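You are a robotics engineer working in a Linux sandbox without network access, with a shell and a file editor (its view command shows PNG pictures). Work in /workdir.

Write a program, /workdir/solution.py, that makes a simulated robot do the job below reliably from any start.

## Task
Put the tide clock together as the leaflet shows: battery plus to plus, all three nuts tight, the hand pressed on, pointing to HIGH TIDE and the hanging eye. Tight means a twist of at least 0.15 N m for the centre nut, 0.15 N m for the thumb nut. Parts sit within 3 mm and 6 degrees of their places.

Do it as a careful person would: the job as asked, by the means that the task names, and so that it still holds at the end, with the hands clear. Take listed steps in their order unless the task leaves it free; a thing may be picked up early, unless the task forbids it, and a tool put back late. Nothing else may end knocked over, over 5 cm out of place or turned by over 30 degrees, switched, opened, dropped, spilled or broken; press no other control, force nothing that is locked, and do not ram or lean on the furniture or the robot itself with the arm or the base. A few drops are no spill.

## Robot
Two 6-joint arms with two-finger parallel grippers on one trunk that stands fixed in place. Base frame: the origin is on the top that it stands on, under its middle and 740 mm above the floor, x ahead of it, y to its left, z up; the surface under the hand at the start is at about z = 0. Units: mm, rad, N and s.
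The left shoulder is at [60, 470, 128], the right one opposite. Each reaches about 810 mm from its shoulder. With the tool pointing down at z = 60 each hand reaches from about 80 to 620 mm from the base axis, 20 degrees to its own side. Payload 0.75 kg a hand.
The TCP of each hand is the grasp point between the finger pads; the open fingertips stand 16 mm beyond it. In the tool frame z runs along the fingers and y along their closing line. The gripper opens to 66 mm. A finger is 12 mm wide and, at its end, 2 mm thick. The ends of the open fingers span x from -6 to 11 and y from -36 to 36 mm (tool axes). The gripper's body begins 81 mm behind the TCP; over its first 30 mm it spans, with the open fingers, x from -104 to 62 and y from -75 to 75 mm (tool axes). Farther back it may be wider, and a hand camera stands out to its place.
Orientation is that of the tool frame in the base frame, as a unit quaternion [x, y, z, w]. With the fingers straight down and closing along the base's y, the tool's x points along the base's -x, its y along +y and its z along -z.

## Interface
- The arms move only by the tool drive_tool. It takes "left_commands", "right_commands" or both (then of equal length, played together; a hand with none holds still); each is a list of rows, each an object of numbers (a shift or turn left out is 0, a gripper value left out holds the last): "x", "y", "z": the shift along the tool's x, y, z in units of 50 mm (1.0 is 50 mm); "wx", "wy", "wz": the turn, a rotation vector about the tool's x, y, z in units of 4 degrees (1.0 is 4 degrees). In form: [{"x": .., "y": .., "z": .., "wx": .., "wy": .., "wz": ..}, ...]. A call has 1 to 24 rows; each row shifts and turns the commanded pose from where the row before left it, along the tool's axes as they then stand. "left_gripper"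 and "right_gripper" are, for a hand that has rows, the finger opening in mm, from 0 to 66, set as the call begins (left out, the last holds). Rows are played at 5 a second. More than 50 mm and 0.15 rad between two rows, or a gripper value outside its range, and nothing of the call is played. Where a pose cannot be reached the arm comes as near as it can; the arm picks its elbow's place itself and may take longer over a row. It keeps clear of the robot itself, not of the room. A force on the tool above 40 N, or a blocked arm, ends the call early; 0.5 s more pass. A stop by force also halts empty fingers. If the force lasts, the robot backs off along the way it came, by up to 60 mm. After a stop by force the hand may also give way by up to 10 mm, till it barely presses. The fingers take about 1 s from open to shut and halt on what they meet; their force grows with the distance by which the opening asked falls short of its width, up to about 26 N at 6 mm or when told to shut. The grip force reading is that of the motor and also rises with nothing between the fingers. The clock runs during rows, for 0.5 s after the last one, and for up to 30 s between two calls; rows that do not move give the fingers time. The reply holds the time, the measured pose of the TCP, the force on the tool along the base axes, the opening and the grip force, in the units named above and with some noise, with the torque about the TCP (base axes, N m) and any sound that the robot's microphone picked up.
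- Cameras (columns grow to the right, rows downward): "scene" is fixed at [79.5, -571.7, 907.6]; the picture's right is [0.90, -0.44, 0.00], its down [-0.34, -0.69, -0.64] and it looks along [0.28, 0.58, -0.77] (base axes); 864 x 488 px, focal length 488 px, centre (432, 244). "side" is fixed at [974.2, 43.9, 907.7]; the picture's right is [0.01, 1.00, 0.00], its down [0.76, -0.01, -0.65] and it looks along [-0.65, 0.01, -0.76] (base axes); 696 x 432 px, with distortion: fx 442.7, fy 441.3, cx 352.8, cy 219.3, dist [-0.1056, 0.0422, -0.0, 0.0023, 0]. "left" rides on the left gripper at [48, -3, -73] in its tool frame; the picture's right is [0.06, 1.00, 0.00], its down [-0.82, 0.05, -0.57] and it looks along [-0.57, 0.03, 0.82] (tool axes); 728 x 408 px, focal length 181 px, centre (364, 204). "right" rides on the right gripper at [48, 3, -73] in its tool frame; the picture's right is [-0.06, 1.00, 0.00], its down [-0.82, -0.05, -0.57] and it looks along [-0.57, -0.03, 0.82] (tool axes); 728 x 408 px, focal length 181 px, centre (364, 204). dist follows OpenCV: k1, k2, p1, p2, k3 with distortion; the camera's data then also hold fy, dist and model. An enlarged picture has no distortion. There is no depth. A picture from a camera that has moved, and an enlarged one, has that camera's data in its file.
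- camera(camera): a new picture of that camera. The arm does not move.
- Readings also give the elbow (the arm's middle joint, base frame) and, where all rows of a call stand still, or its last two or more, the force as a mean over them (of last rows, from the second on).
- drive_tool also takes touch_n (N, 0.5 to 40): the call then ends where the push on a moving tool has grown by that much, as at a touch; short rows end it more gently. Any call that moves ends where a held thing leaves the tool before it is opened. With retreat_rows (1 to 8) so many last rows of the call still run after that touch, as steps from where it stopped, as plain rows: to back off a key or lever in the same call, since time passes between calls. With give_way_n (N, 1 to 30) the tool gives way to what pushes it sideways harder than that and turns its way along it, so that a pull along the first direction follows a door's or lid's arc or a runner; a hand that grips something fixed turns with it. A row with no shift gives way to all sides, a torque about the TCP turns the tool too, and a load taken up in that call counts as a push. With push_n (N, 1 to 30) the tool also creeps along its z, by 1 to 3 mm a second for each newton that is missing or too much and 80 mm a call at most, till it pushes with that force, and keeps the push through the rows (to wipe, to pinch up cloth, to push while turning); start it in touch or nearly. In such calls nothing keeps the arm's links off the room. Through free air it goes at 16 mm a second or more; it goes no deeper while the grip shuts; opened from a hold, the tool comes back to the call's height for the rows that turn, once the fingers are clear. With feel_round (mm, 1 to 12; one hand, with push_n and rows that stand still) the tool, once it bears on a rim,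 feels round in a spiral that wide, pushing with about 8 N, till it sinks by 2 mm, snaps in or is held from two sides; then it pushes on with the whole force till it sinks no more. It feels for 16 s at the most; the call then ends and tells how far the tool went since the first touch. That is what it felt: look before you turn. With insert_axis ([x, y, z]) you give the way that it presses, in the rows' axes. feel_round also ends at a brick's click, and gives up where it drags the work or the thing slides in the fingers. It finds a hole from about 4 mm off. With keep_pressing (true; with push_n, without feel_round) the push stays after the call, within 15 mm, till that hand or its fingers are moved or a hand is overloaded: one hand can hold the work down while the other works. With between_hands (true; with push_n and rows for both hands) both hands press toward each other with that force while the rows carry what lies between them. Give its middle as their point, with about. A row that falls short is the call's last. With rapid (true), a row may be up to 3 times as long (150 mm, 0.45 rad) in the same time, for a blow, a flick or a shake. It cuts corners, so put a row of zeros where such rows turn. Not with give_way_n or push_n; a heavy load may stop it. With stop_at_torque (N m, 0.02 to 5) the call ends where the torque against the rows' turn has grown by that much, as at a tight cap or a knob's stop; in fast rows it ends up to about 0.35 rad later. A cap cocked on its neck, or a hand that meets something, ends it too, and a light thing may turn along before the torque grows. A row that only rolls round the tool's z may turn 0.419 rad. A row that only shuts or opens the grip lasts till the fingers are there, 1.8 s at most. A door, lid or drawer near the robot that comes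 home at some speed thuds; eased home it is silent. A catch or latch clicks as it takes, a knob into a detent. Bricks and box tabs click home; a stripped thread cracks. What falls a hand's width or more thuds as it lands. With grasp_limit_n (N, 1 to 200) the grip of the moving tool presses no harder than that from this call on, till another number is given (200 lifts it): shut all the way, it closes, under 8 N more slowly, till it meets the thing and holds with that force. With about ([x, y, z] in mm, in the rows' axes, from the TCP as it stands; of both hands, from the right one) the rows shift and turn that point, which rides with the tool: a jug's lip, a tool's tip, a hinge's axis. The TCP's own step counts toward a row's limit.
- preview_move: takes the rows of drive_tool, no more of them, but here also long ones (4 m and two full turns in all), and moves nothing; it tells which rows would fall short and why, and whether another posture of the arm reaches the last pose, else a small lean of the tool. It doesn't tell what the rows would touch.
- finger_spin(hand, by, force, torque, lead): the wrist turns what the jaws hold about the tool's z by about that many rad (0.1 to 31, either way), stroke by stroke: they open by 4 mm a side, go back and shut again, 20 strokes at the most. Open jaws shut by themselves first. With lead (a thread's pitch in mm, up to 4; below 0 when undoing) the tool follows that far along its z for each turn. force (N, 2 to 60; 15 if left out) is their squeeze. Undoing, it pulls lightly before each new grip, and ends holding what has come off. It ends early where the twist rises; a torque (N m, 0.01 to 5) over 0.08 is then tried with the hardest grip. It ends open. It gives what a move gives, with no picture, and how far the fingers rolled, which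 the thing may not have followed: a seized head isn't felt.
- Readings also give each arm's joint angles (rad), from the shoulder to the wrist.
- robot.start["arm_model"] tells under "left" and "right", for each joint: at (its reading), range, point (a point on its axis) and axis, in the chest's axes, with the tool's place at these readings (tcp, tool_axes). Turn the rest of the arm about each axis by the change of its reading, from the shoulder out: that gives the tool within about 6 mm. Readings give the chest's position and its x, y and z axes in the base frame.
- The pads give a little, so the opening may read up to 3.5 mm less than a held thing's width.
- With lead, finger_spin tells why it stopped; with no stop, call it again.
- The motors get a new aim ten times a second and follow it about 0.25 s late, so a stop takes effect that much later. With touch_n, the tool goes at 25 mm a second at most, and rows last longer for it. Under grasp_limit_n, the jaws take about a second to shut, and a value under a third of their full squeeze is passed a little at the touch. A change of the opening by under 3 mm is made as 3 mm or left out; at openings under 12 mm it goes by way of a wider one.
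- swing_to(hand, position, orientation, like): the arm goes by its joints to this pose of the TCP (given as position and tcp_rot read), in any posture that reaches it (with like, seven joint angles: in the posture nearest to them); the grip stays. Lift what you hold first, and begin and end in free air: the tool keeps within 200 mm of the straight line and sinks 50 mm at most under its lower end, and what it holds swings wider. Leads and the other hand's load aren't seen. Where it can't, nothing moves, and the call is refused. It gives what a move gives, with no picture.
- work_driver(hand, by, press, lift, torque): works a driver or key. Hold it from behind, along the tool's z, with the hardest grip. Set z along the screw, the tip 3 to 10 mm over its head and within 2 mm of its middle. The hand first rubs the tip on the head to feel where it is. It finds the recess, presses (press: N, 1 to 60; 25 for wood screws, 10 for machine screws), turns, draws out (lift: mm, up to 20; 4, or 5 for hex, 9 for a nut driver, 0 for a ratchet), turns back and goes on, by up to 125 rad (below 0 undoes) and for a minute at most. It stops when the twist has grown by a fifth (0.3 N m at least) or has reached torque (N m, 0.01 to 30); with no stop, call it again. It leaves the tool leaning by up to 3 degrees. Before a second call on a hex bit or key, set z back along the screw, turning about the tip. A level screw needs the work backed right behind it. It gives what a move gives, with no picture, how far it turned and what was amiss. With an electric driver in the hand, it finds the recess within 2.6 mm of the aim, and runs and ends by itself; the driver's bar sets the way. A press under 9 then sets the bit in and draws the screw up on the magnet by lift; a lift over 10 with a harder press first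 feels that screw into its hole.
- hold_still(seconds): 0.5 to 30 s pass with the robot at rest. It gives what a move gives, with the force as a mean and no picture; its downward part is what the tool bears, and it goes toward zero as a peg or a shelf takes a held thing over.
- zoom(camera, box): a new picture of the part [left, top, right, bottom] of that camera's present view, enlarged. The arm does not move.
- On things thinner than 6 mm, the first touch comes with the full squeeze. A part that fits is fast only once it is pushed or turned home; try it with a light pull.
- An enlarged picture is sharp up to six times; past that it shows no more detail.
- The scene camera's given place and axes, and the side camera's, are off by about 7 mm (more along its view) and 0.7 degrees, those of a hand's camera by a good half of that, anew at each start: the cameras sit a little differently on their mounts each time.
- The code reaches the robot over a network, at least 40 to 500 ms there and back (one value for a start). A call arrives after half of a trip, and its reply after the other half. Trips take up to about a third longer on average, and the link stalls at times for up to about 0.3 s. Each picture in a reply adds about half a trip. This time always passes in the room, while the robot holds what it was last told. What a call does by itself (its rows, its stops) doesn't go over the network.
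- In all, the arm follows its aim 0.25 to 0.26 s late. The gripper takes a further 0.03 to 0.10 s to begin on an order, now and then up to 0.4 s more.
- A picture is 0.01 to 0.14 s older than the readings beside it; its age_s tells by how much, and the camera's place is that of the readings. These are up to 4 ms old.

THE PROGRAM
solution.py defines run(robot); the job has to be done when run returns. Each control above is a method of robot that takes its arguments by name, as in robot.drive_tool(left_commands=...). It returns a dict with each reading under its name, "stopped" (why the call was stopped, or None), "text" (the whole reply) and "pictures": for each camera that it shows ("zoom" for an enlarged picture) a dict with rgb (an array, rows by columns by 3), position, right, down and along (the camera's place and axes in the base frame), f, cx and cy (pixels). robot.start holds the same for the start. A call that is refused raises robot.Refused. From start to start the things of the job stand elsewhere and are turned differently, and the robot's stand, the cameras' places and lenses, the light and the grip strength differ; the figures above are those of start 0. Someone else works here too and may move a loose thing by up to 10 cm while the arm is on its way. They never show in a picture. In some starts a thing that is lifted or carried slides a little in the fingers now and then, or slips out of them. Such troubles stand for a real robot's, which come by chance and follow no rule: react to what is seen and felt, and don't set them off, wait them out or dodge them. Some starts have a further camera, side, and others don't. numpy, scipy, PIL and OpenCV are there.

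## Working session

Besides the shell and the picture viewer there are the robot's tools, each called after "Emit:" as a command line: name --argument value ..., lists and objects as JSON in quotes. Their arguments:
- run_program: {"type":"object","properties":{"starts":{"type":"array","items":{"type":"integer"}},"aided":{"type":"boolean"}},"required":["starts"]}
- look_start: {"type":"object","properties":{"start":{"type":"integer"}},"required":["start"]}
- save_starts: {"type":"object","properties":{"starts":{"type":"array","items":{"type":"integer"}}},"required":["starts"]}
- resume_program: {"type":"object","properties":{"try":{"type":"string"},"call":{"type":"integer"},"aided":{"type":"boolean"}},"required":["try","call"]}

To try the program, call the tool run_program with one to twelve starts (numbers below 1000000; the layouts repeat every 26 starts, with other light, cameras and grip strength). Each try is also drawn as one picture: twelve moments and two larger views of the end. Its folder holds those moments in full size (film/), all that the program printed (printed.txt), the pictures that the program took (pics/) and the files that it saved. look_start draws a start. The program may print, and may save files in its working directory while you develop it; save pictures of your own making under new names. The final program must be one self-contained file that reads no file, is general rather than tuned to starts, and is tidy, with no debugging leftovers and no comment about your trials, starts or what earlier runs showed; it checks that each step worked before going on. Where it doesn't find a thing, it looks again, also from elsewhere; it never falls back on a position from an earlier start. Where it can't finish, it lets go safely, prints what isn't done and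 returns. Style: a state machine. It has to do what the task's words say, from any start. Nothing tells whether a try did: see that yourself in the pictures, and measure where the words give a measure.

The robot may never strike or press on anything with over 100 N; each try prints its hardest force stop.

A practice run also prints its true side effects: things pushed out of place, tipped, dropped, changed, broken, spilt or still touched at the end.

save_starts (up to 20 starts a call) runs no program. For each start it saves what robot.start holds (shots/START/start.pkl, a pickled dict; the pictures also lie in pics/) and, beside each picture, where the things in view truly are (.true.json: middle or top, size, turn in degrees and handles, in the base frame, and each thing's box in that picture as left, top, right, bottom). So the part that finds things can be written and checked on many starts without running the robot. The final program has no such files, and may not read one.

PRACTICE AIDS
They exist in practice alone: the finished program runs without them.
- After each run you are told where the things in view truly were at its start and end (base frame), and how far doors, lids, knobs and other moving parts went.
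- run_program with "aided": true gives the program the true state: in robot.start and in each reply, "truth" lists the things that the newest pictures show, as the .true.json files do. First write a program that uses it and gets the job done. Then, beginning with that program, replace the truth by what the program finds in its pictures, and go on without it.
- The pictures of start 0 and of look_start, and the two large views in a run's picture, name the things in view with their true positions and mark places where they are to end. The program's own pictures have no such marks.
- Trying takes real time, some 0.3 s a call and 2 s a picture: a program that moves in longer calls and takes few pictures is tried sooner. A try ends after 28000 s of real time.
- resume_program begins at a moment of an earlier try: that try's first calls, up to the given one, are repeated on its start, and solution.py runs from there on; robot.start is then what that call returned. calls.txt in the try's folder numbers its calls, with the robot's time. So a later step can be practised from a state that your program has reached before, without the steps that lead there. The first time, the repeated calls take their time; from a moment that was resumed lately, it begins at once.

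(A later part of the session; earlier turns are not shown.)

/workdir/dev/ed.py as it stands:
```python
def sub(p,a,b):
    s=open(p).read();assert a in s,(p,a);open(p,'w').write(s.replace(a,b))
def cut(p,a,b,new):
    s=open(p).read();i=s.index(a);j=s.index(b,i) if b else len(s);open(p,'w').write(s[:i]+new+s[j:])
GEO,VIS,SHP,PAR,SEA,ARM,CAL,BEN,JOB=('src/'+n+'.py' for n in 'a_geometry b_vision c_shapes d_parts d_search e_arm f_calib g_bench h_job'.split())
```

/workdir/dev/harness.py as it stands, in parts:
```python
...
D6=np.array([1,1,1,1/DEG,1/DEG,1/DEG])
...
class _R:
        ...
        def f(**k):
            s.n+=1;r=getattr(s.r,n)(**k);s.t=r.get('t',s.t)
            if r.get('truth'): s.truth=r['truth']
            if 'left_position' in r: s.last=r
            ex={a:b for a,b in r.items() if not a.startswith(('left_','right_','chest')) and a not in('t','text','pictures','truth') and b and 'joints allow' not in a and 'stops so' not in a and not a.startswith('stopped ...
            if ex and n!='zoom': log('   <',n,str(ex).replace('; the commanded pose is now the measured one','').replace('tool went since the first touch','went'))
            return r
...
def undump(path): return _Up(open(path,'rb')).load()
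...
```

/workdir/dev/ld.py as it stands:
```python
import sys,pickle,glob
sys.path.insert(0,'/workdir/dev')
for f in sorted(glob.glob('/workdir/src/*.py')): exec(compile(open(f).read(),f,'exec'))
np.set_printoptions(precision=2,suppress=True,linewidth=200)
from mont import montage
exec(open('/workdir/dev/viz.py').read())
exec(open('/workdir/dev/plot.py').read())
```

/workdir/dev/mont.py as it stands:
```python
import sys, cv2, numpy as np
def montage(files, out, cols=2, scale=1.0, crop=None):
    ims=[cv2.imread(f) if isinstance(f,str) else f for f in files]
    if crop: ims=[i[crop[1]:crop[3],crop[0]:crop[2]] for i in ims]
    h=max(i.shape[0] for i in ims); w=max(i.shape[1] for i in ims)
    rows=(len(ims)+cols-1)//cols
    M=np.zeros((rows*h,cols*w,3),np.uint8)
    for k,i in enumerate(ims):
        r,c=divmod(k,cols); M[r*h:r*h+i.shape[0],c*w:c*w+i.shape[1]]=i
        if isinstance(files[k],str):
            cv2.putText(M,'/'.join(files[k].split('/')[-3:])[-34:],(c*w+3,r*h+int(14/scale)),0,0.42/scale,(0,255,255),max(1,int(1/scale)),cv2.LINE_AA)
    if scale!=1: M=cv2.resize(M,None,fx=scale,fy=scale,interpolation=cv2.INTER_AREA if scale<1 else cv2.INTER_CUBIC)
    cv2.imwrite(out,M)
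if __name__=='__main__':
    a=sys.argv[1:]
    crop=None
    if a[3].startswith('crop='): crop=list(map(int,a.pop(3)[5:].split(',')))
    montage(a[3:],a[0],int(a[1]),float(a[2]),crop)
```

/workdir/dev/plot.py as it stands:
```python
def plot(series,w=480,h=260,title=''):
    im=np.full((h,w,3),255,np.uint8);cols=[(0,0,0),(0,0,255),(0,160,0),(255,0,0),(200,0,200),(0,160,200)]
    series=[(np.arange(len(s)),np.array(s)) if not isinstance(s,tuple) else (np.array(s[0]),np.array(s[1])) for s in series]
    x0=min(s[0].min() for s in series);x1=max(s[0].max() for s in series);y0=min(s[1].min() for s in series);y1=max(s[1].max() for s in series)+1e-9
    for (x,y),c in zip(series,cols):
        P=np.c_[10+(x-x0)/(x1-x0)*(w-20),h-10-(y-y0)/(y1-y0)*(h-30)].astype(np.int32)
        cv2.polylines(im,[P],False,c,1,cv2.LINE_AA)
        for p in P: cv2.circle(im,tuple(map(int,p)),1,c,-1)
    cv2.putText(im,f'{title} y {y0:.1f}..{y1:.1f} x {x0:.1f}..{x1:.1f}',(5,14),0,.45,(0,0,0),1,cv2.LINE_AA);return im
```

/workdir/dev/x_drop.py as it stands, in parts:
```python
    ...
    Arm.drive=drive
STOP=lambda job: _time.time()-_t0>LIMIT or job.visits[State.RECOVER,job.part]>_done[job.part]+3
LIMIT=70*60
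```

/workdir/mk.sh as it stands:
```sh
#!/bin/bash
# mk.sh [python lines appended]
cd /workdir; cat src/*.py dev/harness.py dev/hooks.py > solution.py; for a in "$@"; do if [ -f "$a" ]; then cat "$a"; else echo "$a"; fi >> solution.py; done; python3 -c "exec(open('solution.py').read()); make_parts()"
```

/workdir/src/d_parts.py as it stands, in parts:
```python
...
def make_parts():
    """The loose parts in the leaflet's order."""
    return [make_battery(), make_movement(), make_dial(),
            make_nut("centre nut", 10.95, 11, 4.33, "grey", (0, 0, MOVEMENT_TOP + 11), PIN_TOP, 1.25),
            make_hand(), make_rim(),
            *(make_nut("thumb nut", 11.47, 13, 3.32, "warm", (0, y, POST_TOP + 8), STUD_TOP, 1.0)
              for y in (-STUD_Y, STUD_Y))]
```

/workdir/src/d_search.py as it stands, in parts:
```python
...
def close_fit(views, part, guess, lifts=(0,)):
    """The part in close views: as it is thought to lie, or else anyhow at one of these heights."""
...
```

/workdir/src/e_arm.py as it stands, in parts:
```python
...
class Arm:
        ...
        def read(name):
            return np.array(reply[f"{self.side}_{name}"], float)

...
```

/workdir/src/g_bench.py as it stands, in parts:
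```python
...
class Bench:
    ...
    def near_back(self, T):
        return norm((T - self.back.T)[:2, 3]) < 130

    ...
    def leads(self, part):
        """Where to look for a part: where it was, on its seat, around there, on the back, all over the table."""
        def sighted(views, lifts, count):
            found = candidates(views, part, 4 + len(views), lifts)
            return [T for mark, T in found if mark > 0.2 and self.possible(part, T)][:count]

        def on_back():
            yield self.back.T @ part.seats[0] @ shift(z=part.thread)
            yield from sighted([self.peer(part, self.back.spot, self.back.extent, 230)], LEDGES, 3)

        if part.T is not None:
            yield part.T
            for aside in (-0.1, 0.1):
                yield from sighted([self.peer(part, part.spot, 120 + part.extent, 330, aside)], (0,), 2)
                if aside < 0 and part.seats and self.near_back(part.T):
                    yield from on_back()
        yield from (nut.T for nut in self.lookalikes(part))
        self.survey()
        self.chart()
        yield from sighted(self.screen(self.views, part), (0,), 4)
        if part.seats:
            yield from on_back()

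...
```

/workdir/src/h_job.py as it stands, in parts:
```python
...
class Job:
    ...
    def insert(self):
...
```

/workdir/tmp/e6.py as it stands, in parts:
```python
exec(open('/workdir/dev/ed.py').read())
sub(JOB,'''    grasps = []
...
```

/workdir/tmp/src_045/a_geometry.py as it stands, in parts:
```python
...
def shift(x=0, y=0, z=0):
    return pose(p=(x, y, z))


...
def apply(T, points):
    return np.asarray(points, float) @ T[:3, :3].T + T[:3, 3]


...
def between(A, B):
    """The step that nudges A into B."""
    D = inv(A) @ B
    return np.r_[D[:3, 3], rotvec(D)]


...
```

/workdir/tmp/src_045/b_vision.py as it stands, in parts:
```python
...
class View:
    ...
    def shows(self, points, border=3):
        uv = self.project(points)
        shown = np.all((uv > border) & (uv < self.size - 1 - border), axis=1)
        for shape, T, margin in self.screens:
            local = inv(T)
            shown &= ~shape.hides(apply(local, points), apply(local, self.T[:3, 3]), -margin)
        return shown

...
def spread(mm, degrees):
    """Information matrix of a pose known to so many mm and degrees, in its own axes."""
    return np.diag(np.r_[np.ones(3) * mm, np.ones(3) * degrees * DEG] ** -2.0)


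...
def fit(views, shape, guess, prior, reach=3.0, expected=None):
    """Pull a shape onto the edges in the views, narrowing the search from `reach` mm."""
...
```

```bash
cd /workdir; sed -n 425,492p runs/048_start208/out.txt | sed 's/  */ /g' | cut -c1-190; echo ...; sed -n '528,700p' runs/048_start208/out.txt | grep -v "stage\|descend" | sed 's/  */ /g' | cut -c1-190
```

```text
[528 1535] ===== PICK thumbnut cpu 484
[530 1542] glance thumb nut True 0.92 153 [-0.19 0.03 -0.17 0. 0. 0. ]
[531 1544] grip 39 38.8
[532 1547] descend right [ 0.84 0.69 -0.91 -0.13 -0.09 0.28] F [-0.8 -0.1 2.7]
[533 1550] descend right [-1.39 0.18 0.53 -0.03 -0.04 -0.44] F [-0.2 0.8 2.2]
[534 1554] descend right [ 0.56 0.18 0.25 -0.03 0.1 -0.05] F [0.5 0.4 2.3]
[535 1556] grip 0 22.8
[536 1558] ===== LAY_DOWN thumbnut cpu 485
[538 1565] descend right [ 0.81 1.13 1.02 -0.09 0.24 0.1 ] F [-1.2 -0.1 1.2]
[539 1568] descend right [-0.06 0.11 -0.27 -0.15 0.07 -0.05] F [-0.6 0.4 1. ]
[539 1568] stage0 tip [-211.57 -174.39 12.98] [-0.6 0.4 1. ]
[543 1574] grip 34 33.8
[545 1578] grip 66 65.7
[545 1578] ===== CHOOSE thumbnut cpu 485
[545 1578] ===== LOCATE thumbnut cpu 485
[549 1588] inspect thumb nut [130.47 -75.52 0.94 -82.44 0. ] marks [0.89] [[182, -159, 7, -150], [127, -77, 7, 137]]
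[549 1588] ===== CHECK thumbnut cpu 488
[549 1588] ===== PLAN_PICK thumbnut cpu 488
[549 1588] plan thumb nut direct 0.12 left lean 0 38.94 [338.73 35.75 56.79 -58.56 0. ]
[549 1588] ===== PICK thumbnut cpu 489
[553 1603] glance thumb nut True 0.85 142 [ 0.55 -0.34 -0.14 0. 0. -0. ]
[554 1605] grip 39 39.1
[555 1608] descend left [ 1.65 0.99 2.42 -0.13 0.62 0.18] F [ 0.4 -0.5 1.6]
[556 1612] descend left [ 0.03 0.04 0.41 0.1 -0.11 -0.02] F [ 1. -2.2 1.6]
[557 1613] grip 0 22.8
[559 1616] load thumb nut 0.86 change [-0.33 -0.06 0.29 -0.07 0.42 -0. ] vs plan [ 0.02 -0.12 -0.99 -0.09 0.47 0.02] w 22.8
[559 1616] ===== CARRY thumbnut cpu 491
[562 1626] load thumb nut 0.89 change [-0.29 -0.01 0.32 -0.11 0.48 -0.01] vs plan [ 0.14 -0.09 -1.3 0.02 0.95 0.03] w 22.8
[563 1626] stands None 0.78 492 [0.13 0.24 0. ] [[342, 103, 35, -89]]
[563 1626] ===== ALIGN thumbnut cpu 493
[564 1633] descend left [-0.61 -1.2 2.41 -0.07 -0.64 -0.08] F [ 0.8 -0.9 1.4]
[565 1635] X DROP thumb nut ALIGN 8 11 at [ -0.45 -67.68 85.6 99.77 0.15]
[567 1638] TROUBLE the left arm was stopped: the held thing left the tool
[567 1638] ===== RECOVER thumbnut cpu 493
[569 1641] grip 11 11.0
[571 1646] grip 66 66.1
[571 1646] ===== LOCATE_BACK thumbnut cpu 493
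[577 1657] inspect back [337.06 104.89 0.22 1.36 0. ] marks [0.77] [[342, 103, 35, -89]]
[577 1657] ===== CHOOSE thumbnut cpu 502
[577 1657] ===== LOCATE thumbnut cpu 502
[581 1672] inspect thumb nut None marks [0.48] [[182, -159, 7, -150], [335, 34, 69, -51]]
[583 1700] cand thumb nut [(0.62, [189.0, -154.0, 17.0]), (0.27, [219.0, -48.0, 16.0]), (0.19, [216.0, -84.0, 15.0])]
[588 1714] inspect thumb nut [ 186.62 -156.71 0.28 9.86 0. ] marks [0.65] [[182, -159, 7, -150], [335, 34, 69, -51]]
[588 1714] ===== CHECK thumbnut cpu 536
[588 1714] ===== PLAN_PICK thumbnut cpu 536
[588 1714] plan thumb nut relay 0.33 right lean 0 38.94 [130. -76. 0. 90. 0.]
[588 1714] ===== PICK thumbnut cpu 537
[590 1726] glance thumb nut True 0.92 152 [-0.07 -0.25 -0.05 0. 0. -0. ]
[591 1728] grip 39 38.8
[592 1731] descend right [ 2.28 0.64 0.33 0.22 0.24 -0.26] F [-0.5 0.4 2.2]
[593 1735] descend right [-0.74 -0.85 0.63 -0.05 -0.14 0.24] F [0.6 0.7 2.2]
[594 1737] grip 0 22.4
[595 1739] ===== LAY_DOWN thumbnut cpu 538
[597 1747] descend right [ 1.4 2.88 0.81 -0.3 0.03 -0.03] F [0. 0.4 1.7]
[598 1750] descend right [ 0.11 -0.95 1.33 0.16 0.28 0.05] F [-0.4 1. 2. ]
[598 1750] stage0 tip [-210.14 -175.33 11.95] [-0.4 1. 2. ]
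[603 1758] grip 33 33.4
[605 1762] grip 66 66.1
[605 1762] ===== CHOOSE thumbnut cpu 538
[605 1762] ===== LOCATE thumbnut cpu 538
[610 1776] inspect thumb nut [131.37 -77.18 0.79 102.35 0. ] marks [0.89] [[128, -79, 7, -73], [335, 34, 69, -51]]
[610 1776] ===== CHECK thumbnut cpu 542
[610 1776] ===== PLAN_PICK thumbnut cpu 542
[610 1776] plan thumb nut direct 0.2 left lean 0 38.94 [338.7 35.91 56.22 121.36 0. ]
[610 1776] ===== PICK thumbnut cpu 542
[614 1791] glance thumb nut True 0.84 140 [-0.53 0.37 -0.28 0. 0. 0. ]
[615 1793] grip 39 39.1
[616 1796] descend left [ 2.13 1.21 3.32 -0.27 0.27 0.27] F [-0.1 -2.2 2.6]
...
[656 1918] load thumb nut 0.89 change [-0.07 -0.01 -0.05 -0.03 0.11 0. ] vs plan [-1.38 -0.03 -3.15 0.19 0.57 0.29] w 22.8
[657 1923] ===== LOCATE_BACK thumbnut cpu 578
[662 1934] inspect back [337.06 105. 0.37 1.4 0. ] marks [0.73] [[342, 103, 35, -89]]
[662 1934] ===== CARRY thumbnut cpu 591
[665 1954] load thumb nut 0.86 change [-0.26 0.05 -0.26 0.11 0.43 -0. ] vs plan [-1.49 -0.05 -2.89 0.3 0.14 0.29] w 22.8
[666 1954] stands None 0.7 366 [-0.1 0.12 0.02] [[342, 103, 35, -89]]
[666 1954] ===== ALIGN thumbnut cpu 593
[669 1963] load thumb nut 0.88 change [ 0.21 -0.03 0.22 -0.07 -0.53 -0. ] vs plan [-1.46 -0.04 -3.1 0.23 0.67 0.29] w 22.8
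[670 1963] stands None 0.74 446 [ 0.17 -0.2 0.02] [[342, 103, 35, -89]]
[670 1963] ===== INSERT thumbnut cpu 595
[672 1968] load thumb nut 0.9 change [-0.13 -0.02 0.1 -0.14 0.99 0. ] vs plan [-1.26 -0.07 -3.22 0.09 -0.32 0.29] w 22.8
[673 1973] ===== LOCATE_BACK thumbnut cpu 597
[678 1983] inspect back [337.21 104.7 0.51 1.41 0. ] marks [0.7] [[342, 102, 35, -89]]
[678 1983] ===== CARRY thumbnut cpu 613
[681 2007] load thumb nut 0.89 change [ 0. 0.03 0.04 0.08 0. -0. ] vs plan [-1.26 -0.07 -3.26 0.17 -0.32 0.29] w 22.8
[682 2007] stands None 0.73 381 [-0.41 -0.25 0.01] [[342, 102, 35, -89]]
[682 2007] ===== ALIGN thumbnut cpu 614
[685 2016] load thumb nut 0.9 change [-0.17 -0.01 -0.21 -0.06 0.04 -0. ] vs plan [-1.42 -0.08 -3.05 0.11 -0.36 0.29] w 22.8
[686 2016] stands None 0.74 456 [ 0.15 -0.01 0.02] [[342, 102, 35, -89]]
[686 2016] ===== INSERT thumbnut cpu 616
[688 2021] load thumb nut 0.87 change [-0.03 0. 0.1 0.03 0.2 -0.01] vs plan [-1.38 -0.07 -3.16 0.14 -0.56 0.3 ] w 22.4
[689 2026] ===== LOCATE_BACK thumbnut cpu 618
[694 2036] inspect back [337.11 104.66 0.43 1.45 0. ] marks [0.72] [[342, 102, 35, -89]]
[694 2036] ===== CARRY thumbnut cpu 630
[697 2056] load thumb nut 0.84 change [ 0.29 0.04 0.37 0.15 -0.53 -0.03] vs plan [-1.26 -0.05 -3.52 0.29 -0.03 0.33] w 22.4
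[698 2056] stands None 0.7 364 [-0.27 -0.22 0.02] [[342, 102, 35, -89]]
[698 2056] ===== ALIGN thumbnut cpu 632
[701 2065] load thumb nut 0.92 change [ 0.08 -0.01 0.04 0.01 -0.36 -0.04] vs plan [-1.3 -0.04 -3.55 0.3 0.33 0.37] w 22.4
[702 2065] stands None 0.77 449 [0.31 0.2 0.02] [[342, 102, 35, -89]]
[702 2065] ===== INSERT thumbnut cpu 633
[704 2069] load thumb nut 0.95 change [-0.13 0.01 0.08 0.07 0.65 -0.03] vs plan [-1.21 -0.02 -3.64 0.37 -0.32 0.4 ] w 22.4
[705 2073] ===== LAY_DOWN thumbnut cpu 636
[714 2097] grip 33 33.1
[716 2101] grip 66 66.1
[716 2101] ===== CHOOSE thumbnut cpu 636
[716 2101] ===== LOCATE movement cpu 636
[720 2108] inspect movement [337.15 104.74 18.73 3.21 0. ] marks [0.8] [[343, 102, 43, -88]] off [0. 0.1 0.27 0. 0. 1.76] [[342, 102, 35, -89]]
[720 2108] ===== CHECK movement cpu 645
[720 2108] ===== ACCEPT movement cpu 645
[720 2108] ===== CHOOSE movement cpu 645
[720 2108] ===== LOCATE thumbnut cpu 645
[725 2130] inspect thumb nut [131.88 -78.6 -0.19 -85.34 0. ] marks [0.88] [[128, -80, 7, -68], [335, 33, 69, -50]]
[725 2130] ===== CHECK thumbnut cpu 648
[725 2130] ===== LOCATE_BACK thumbnut cpu 648
[730 2144] inspect back [337.09 104.25 0.48 1.52 0. ] marks [0.74] [[342, 102, 35, -89]]
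[730 2144] ===== CHOOSE thumbnut cpu 660
[730 2144] ===== LOCATE thumbnut cpu 660
[735 2170] inspect thumb nut [131.97 -78.63 0.27 -39.01 0. ] marks [0.89] [[128, -80, 7, -68], [335, 33, 69, -50]]
[735 2170] ===== CHECK thumbnut cpu 663
```

```bash
cd /workdir; tail -30 runs/048_start208/out.txt | grep -v "stage\|descend" | sed 's/  */ /g' | cut -c1-190; python3 dev/mont.py tmp/m.png 2 1 runs/048_start208/o/05{75,77,79,81}_* runs/048_start208/o/06{24,54}_*; for r in 200 201 203 204 205 206 207 209 210; do echo $r; tail -2 runs/048_start$r/out.txt | cut -c1-100; done
```

```text
[698 2056] stands None 0.7 364 [-0.27 -0.22 0.02] [[342, 102, 35, -89]]
[698 2056] ===== ALIGN thumbnut cpu 632
[701 2065] load thumb nut 0.92 change [ 0.08 -0.01 0.04 0.01 -0.36 -0.04] vs plan [-1.3 -0.04 -3.55 0.3 0.33 0.37] w 22.4
[702 2065] stands None 0.77 449 [0.31 0.2 0.02] [[342, 102, 35, -89]]
[702 2065] ===== INSERT thumbnut cpu 633
[704 2069] load thumb nut 0.95 change [-0.13 0.01 0.08 0.07 0.65 -0.03] vs plan [-1.21 -0.02 -3.64 0.37 -0.32 0.4 ] w 22.4
[705 2073] ===== LAY_DOWN thumbnut cpu 636
[714 2097] grip 33 33.1
[716 2101] grip 66 66.1
[716 2101] ===== CHOOSE thumbnut cpu 636
[716 2101] ===== LOCATE movement cpu 636
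[720 2108] inspect movement [337.15 104.74 18.73 3.21 0. ] marks [0.8] [[343, 102, 43, -88]] off [0. 0.1 0.27 0. 0. 1.76] [[342, 102, 35, -89]]
[720 2108] ===== CHECK movement cpu 645
[720 2108] ===== ACCEPT movement cpu 645
[720 2108] ===== CHOOSE movement cpu 645
[720 2108] ===== LOCATE thumbnut cpu 645
[725 2130] inspect thumb nut [131.88 -78.6 -0.19 -85.34 0. ] marks [0.88] [[128, -80, 7, -68], [335, 33, 69, -50]]
[725 2130] ===== CHECK thumbnut cpu 648
[725 2130] ===== LOCATE_BACK thumbnut cpu 648
[730 2144] inspect back [337.09 104.25 0.48 1.52 0. ] marks [0.74] [[342, 102, 35, -89]]
[730 2144] ===== CHOOSE thumbnut cpu 660
[730 2144] ===== LOCATE thumbnut cpu 660
[735 2170] inspect thumb nut [131.97 -78.63 0.27 -39.01 0. ] marks [0.89] [[128, -80, 7, -68], [335, 33, 69, -50]]
[735 2170] ===== CHECK thumbnut cpu 663
200
[824 2430] grip 66 65.9
[824 2430] ===== LOCATE_BACK thumbnut cpu 640
201
[851 2114] roll -5.5 38.0 tip [-1.16 69.4  63.06] F [-0.6  0.8  1.1] Mz -0.01 lag -10 w 38.2 
[851 2114] ===== SCREW thumbnut cpu 621
203
[712 2028] grip 0 22.5
[713 2031] ===== LAY_DOWN thumbnut cpu 758
204
[887 2194] grip 66 65.9
[887 2194] ===== LOCATE_BACK thumbnut cpu 637
205
[765 2113] load thumb nut 0.92 change [ 0.89  0.69  0.58  0.59 -0.11 -0.  ] vs plan [-0.07 -0.06 -3.
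[765 2113] ===== CARRY thumbnut cpu 698
206
[788 2172] inspect back [340.82 110.36   0.01   1.28   0.  ] marks [0.84] [[341, 107, 35, -89]]
[788 2172] ===== CHOOSE thumbnut cpu 611
207
[839 2426] inspect back [287.11  95.7    0.71  -0.97   0.  ] marks [0.78] [[304, 100, 35, -90]]
[839 2426] ===== CHOOSE rim cpu 660
209
[836 2269] load thumb nut 0.86 change [ 0.77  1.04  0.21 -0.46 -0.11 -0.  ] vs plan [-0.85  0.   -2.
[836 2269] ===== CARRY thumbnut cpu 609
210
[968 2324] stands None 0.59 550 [ 0.35  0.33 -0.01] [[304, 102, 35, -92]]
[968 2324] ===== ALIGN thumbnut cpu 592
```

View /workdir/tmp/m.png

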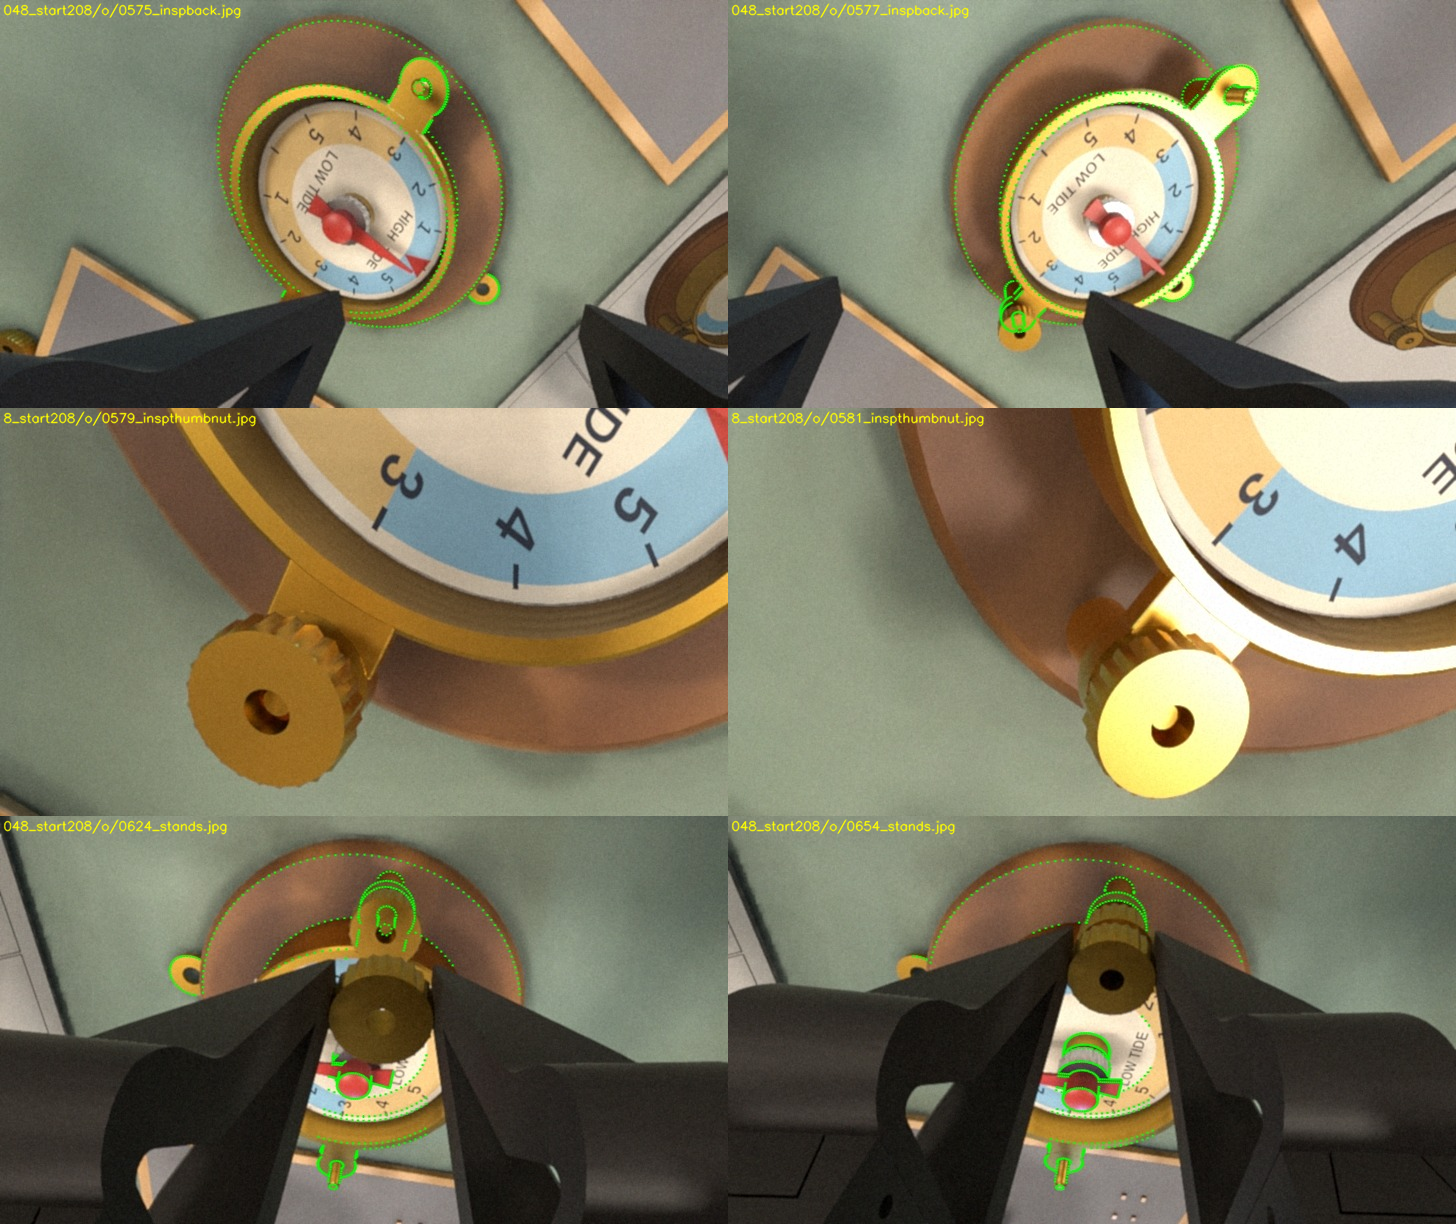

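```bash
cd /workdir; cat > tmp/t2.py <<'E'
import sys; sys.path.insert(0,'dev')
exec(open('/workdir/dev/ld.py').read());exec(open('/workdir/dev/harness.py').read())
import time
num=lambda f:int(f.split('/')[-1].split('_')[0])
def test(run,n,tag):
    job=undump(max((c for c in glob.glob(f'{run}/ck/*.pkl') if num(c)<=n+2),key=num));b=job.bench
    V,name,g,T=undump(f'{run}/d/{n}_insp.pkl')
    for k in (-2,-1):
        p=make_parts()[k];guess=b.back.T@p.seats[0]@shift(z=p.thread)
        if not all(v.shows(apply(guess,p.face)[None])[0] for v in V): continue
        t=time.time();m,T=close_fit(V,p,guess,())
        each=min(fit([v],p.shape,T,spread(.5,1),1).share for v in V)
        print(run[5:],n,tag,k,round(m,2),round(each,2),(between(guess,T)*D6).round(1),round(time.time()-t),flush=True)
test('runs/048_start208',579,'nut')
for run in sorted(glob.glob('runs/045_*')):
    fs=sorted(glob.glob(run+'/ck/*_ACCEPT_rim.pkl'),key=num)
    if fs:
        n=max(num(f) for f in glob.glob(run+'/d/*_insp.pkl') if num(f)<=num(fs[0]))
        test(run,n,'empty')
E
timeout 560 python3 tmp/t2.py; grep -h "inspect thumb nut None" runs/0[34]*/out.txt | sed 's/  */ /g' | cut -c1-150 | head -30
```

```text
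048_start208 579 nut -2 0.7 0.8 [ -0.4  -0.2  -0.1  -1.2   1.2 179.6] 4
045_start157 469 empty -2 0.41 0.43 [   7.2  135.6   -9.8   72.4    5.1 -161.7] 3
045_start157 469 empty -1 0.41 0.43 [   7.2   -2.4   -9.8   72.4    5.1 -161.7] 3
045_start158 459 empty -1 0.38 0.33 [  4.6  -3.7 -12.2 -17.1 -18.2   4.4] 3
045_start159 497 empty -2 0.31 0.2 [   4.2  133.2    0.2   73.9   10.8 -154.5] 3
045_start159 497 empty -1 0.31 0.2 [   4.2   -4.8    0.2   73.9   10.8 -154.5] 3
045_start160 574 empty -1 0.37 0.29 [ -1.9  -0.9 -19.8   5.5  11.6  41.3] 3
045_start161 444 empty -1 0.22 0.2 [-23.5 -33.5  -5.6  -6.2  21.7  49.4] 2
045_start162 441 empty -1 0.15 0.2 [-19.8 -44.1  -1.2 -44.5   6.9 132.7] 2
045_start163 1498 empty -2 0.43 0.42 [   7.8  136.4   -9.    76.1    9.9 -159.6] 3
045_start163 1498 empty -1 0.43 0.42 [   7.8   -1.6   -9.    76.1    9.9 -159.6] 3
045_start165 430 empty -1 0.27 0.26 [ -3.9  -6.4  -0.9 -33.1   2.5 174.4] 3
045_start166 526 empty -1 0.3 0.27 [-9.4 -0.2 -2.6  4.  43.8  7.7] 3
045_start167 497 empty -2 0.3 0.21 [  9.7  12.7   7.1 -53.5  14.4 129.5] 3
045_start167 497 empty -1 0.3 0.21 [   9.7 -125.3    7.1  -53.5   14.4  129.5] 3
045_start174 552 empty -2 0.26 0.25 [-19.1  93.    1.8 -54.   27.4 126.1] 3
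045_start174 552 empty -1 0.26 0.25 [-19.1 -45.    1.8 -54.   27.4 126.1] 3
[661 1567] inspect thumb nut None marks [0.2] []
[647 1528] inspect thumb nut None marks [0.23] []
[696 1893] inspect thumb nut None marks [0.39] [[240, -251, 15, -151], [474, -9, 7, -158]]
[513 1426] inspect thumb nut None marks [0.17] [[440, -58, 15, -142], [143, -62, 7, 94]]
[581 1672] inspect thumb nut None marks [0.48] [[182, -159, 7, -150], [335, 34, 69, -51]]
```

```bash
cd /workdir; python3 - <<'E'
exec(open('dev/ed.py').read())
sub(BEN,"""            yield part.T
            for aside in""","""            yield part.T
            if part.is_nut and self.near_back(part.T):
                yield next(on_back())
            for aside in""")
E
sed -n 38,75p runs/048_start204/out.txt | sed 's/  */ /g' | cut -c1-190; echo; sed -n 18,45p runs/048_start205/out.txt | sed 's/  */ /g' | cut -c1-190; for r in runs/048_start2*; do echo $r $(grep TROUBLE $r/out.txt | grep -v "held thing left" | cut -d']' -f2 | sort | uniq -c | tr '\n' ';'); done
```

```text
[93 230] X DROP battery ALIGN 5 11 at [-22.93 4.49 81.11 -90.01 90.36]
[95 232] TROUBLE the left arm was stopped: the held thing left the tool
[95 232] ===== RECOVER battery cpu 57
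[97 234] grip 11 11.1
[99 238] grip 66 65.9
[99 238] ===== LOCATE_BACK battery cpu 57
[104 243] inspect back [324.73 99.6 0.25 -1.42 0. ] marks [0.77] [[335, 97, 35, -92]]
[104 243] ===== CHOOSE battery cpu 62
[104 243] ===== LOCATE battery cpu 62
[108 253] inspect battery [300.02 98.07 29.68 151.26 90. ] marks [0.66] [[302, 96, 30, 151]] off [ 4.34 -2.14 0.43 0. 0. -117.32] [[335, 97, 35, -92]]
[108 253] ===== CHECK battery cpu 72
[108 253] ===== PLAN_PICK battery cpu 72
[108 253] plan battery direct 2.98 left lean -10 30 [295.74 100.32 29.25 -91.42 90. ]
[108 253] ===== PICK battery cpu 73
[110 266] glance battery True 0.77 144 [ 0.32 0.16 -0.11 -0.11 0. 0. ]
[111 268] grip 30 30.0
[112 271] descend left [-0.26 1.22 0.58 -0.19 0.4 -0.09] F [ 0.1 -1.3 2.6]
[113 274] descend left [ 1.14 -0.78 -2.83 0.29 -0.45 -0.01] F [0.4 0.3 7.9]
[114 276] descend left [ 0.87 1.03 -2.97 -0.04 0.12 -0.04] F [ 1.7 1.2 18.5]
[114 276] TROUBLE the left hand met something
[114 276] ===== RECOVER battery cpu 73
[116 279] grip 41 41.0
[118 282] grip 66 65.9
[118 282] ===== LOCATE_BACK battery cpu 73
[122 287] inspect back [324.87 99.66 0.22 -1.39 0. ] marks [0.84] [[335, 97, 35, -92]]
[122 287] ===== CHOOSE battery cpu 78
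[122 287] ===== LOCATE battery cpu 78
[126 296] inspect battery [299.88 97.99 30.02 151.1 90. ] marks [0.69] [[302, 96, 30, 151]] off [ 4.06 -2.28 0.8 -0. 0. -117.52] [[335, 97, 35, -92]]
[126 296] ===== CHECK battery cpu 84
[126 296] ===== PLAN_PICK battery cpu 84
[126 296] plan battery direct 2.99 left lean 0 23 [295.88 100.37 29.22 -91.39 90. ]
[126 296] ===== PICK battery cpu 85
[129 309] glance battery True 0.7 130 [ 0.71 -0.1 -0.06 -0.2 0. 0. ]
[130 311] grip 23 23.2
[131 313] descend left [-0.17 -1.77 0.89 0.23 -0.15 0.02] F [ 0.7 -0.6 1.7]
[132 316] descend left [-1.24 -1.3 0.37 0.12 -0.05 -0.06] F [ 1.2 -0.4 2.5]
[133 319] descend left [-0.52 0.69 0.52 -0.21 0.07 0.17] F [ 1.2 -0.3 1.7]
[134 320] grip 0 12.7

[85 204] ===== LOCATE battery cpu 58
[90 244] inspect battery [233.44 322.79 13.21 100.92 90. ] marks [0.59] [[234, 319, 15, 101]]
[90 244] ===== CHECK battery cpu 66
[90 244] ===== PLAN_PICK battery cpu 66
[90 244] plan battery direct 2.05 left lean 0 30 [310.87 105.63 29. -82.29 90. ]
[90 244] ===== PICK battery cpu 66
[92 256] glance battery True 0.62 117 [ 0.36 0.21 -0.43 -0.04 -0. 0. ]
[93 258] grip 30 29.9
[94 261] descend left [-0.1 -0.23 -1.57 -0.1 -0.07 0.09] F [-0.9 -1.3 2.1]
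[95 263] descend left [ 0.99 0.7 -2.02 0.02 -0.03 0.04] F [0. 0.4 1.6]
[96 266] descend left [ 0.18 -1.03 0.89 -0.05 0.02 -0.09] F [-1.8 2.8 19.8]
[96 266] TROUBLE the left hand met something
[96 266] ===== RECOVER battery cpu 66
[98 268] grip 41 38.4
[100 272] grip 66 65.8
[100 272] ===== LOCATE_BACK battery cpu 66
[104 278] inspect back [339.49 109.67 -0.05 7.66 0. ] marks [0.81] [[346, 105, 35, -83]]
[104 278] ===== CHOOSE battery cpu 72
[104 278] ===== LOCATE battery cpu 72
[108 288] inspect battery [234.44 323.14 13.84 101.05 90. ] marks [0.61] [[235, 319, 15, 101]]
[108 288] ===== CHECK battery cpu 78
[108 288] ===== PLAN_PICK battery cpu 78
[108 288] plan battery direct 1.78 left lean 0 30 [310.75 105.8 28.95 -82.34 90. ]
[108 288] ===== PICK battery cpu 78
[110 301] glance battery True 0.59 111 [ 0.08 0.48 0.37 0.04 0. -0. ]
[111 302] grip 30 29.8
[112 305] descend left [-1.39 -0.9 -3.1 0.04 -0.03 0.36] F [-0.4 0.3 1.9]
[113 308] descend left [ 1.85 0.13 1.89 0.06 0.1 -0.27] F [-0.6 3.6 10.8]
runs/048_start200 1 TROUBLE the fingers missed the hand;
runs/048_start201 1 TROUBLE the back isn't as it was;
runs/048_start202 3 TROUBLE the back isn't as it was;
runs/048_start203
runs/048_start204 1 TROUBLE the left hand met something;
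runs/048_start205 1 TROUBLE the left hand met something;
runs/048_start206
runs/048_start207
runs/048_start208 2 TROUBLE the left hand met something;
runs/048_start209 1 TROUBLE the fingers missed the battery;
runs/048_start210 1 TROUBLE the fingers missed the centre nut;
runs/048_start211 3 TROUBLE the back isn't as it was; 2 TROUBLE the left hand met something; 1 TROUBLE the movement isn't to be seen in the fingers;
```

```bash
cd /workdir; sed -e "s/^_BUDGET=.*/_BUDGET=[{'rim':4,'thumb nut':2},{'centre nut':2,'hand':1,'thumb nut':2},{'hand':1,'rim':5,'thumb nut':1}][_n%3]/" -e "s/^LIMIT=.*/LIMIT=95*60/" -e "s/_done\[job.part\]+3/_done[job.part]+7/" dev/x_drop.py > dev/x_drop2.py; cat dev/x_drop2.py | tail -18 | head -4; ./mk.sh dev/x_drop2.py
```

```text
_n=int(_os.getcwd().split('start')[-1]) if 'start' in _os.getcwd() else 0
_rng=np.random.default_rng(_n);_t0=_time.time()
_BUDGET=[{'rim':4,'thumb nut':2},{'centre nut':2,'hand':1,'thumb nut':2},{'hand':1,'rim':5,'thumb nut':1}][_n%3]
_done=Counter();_S={}
```

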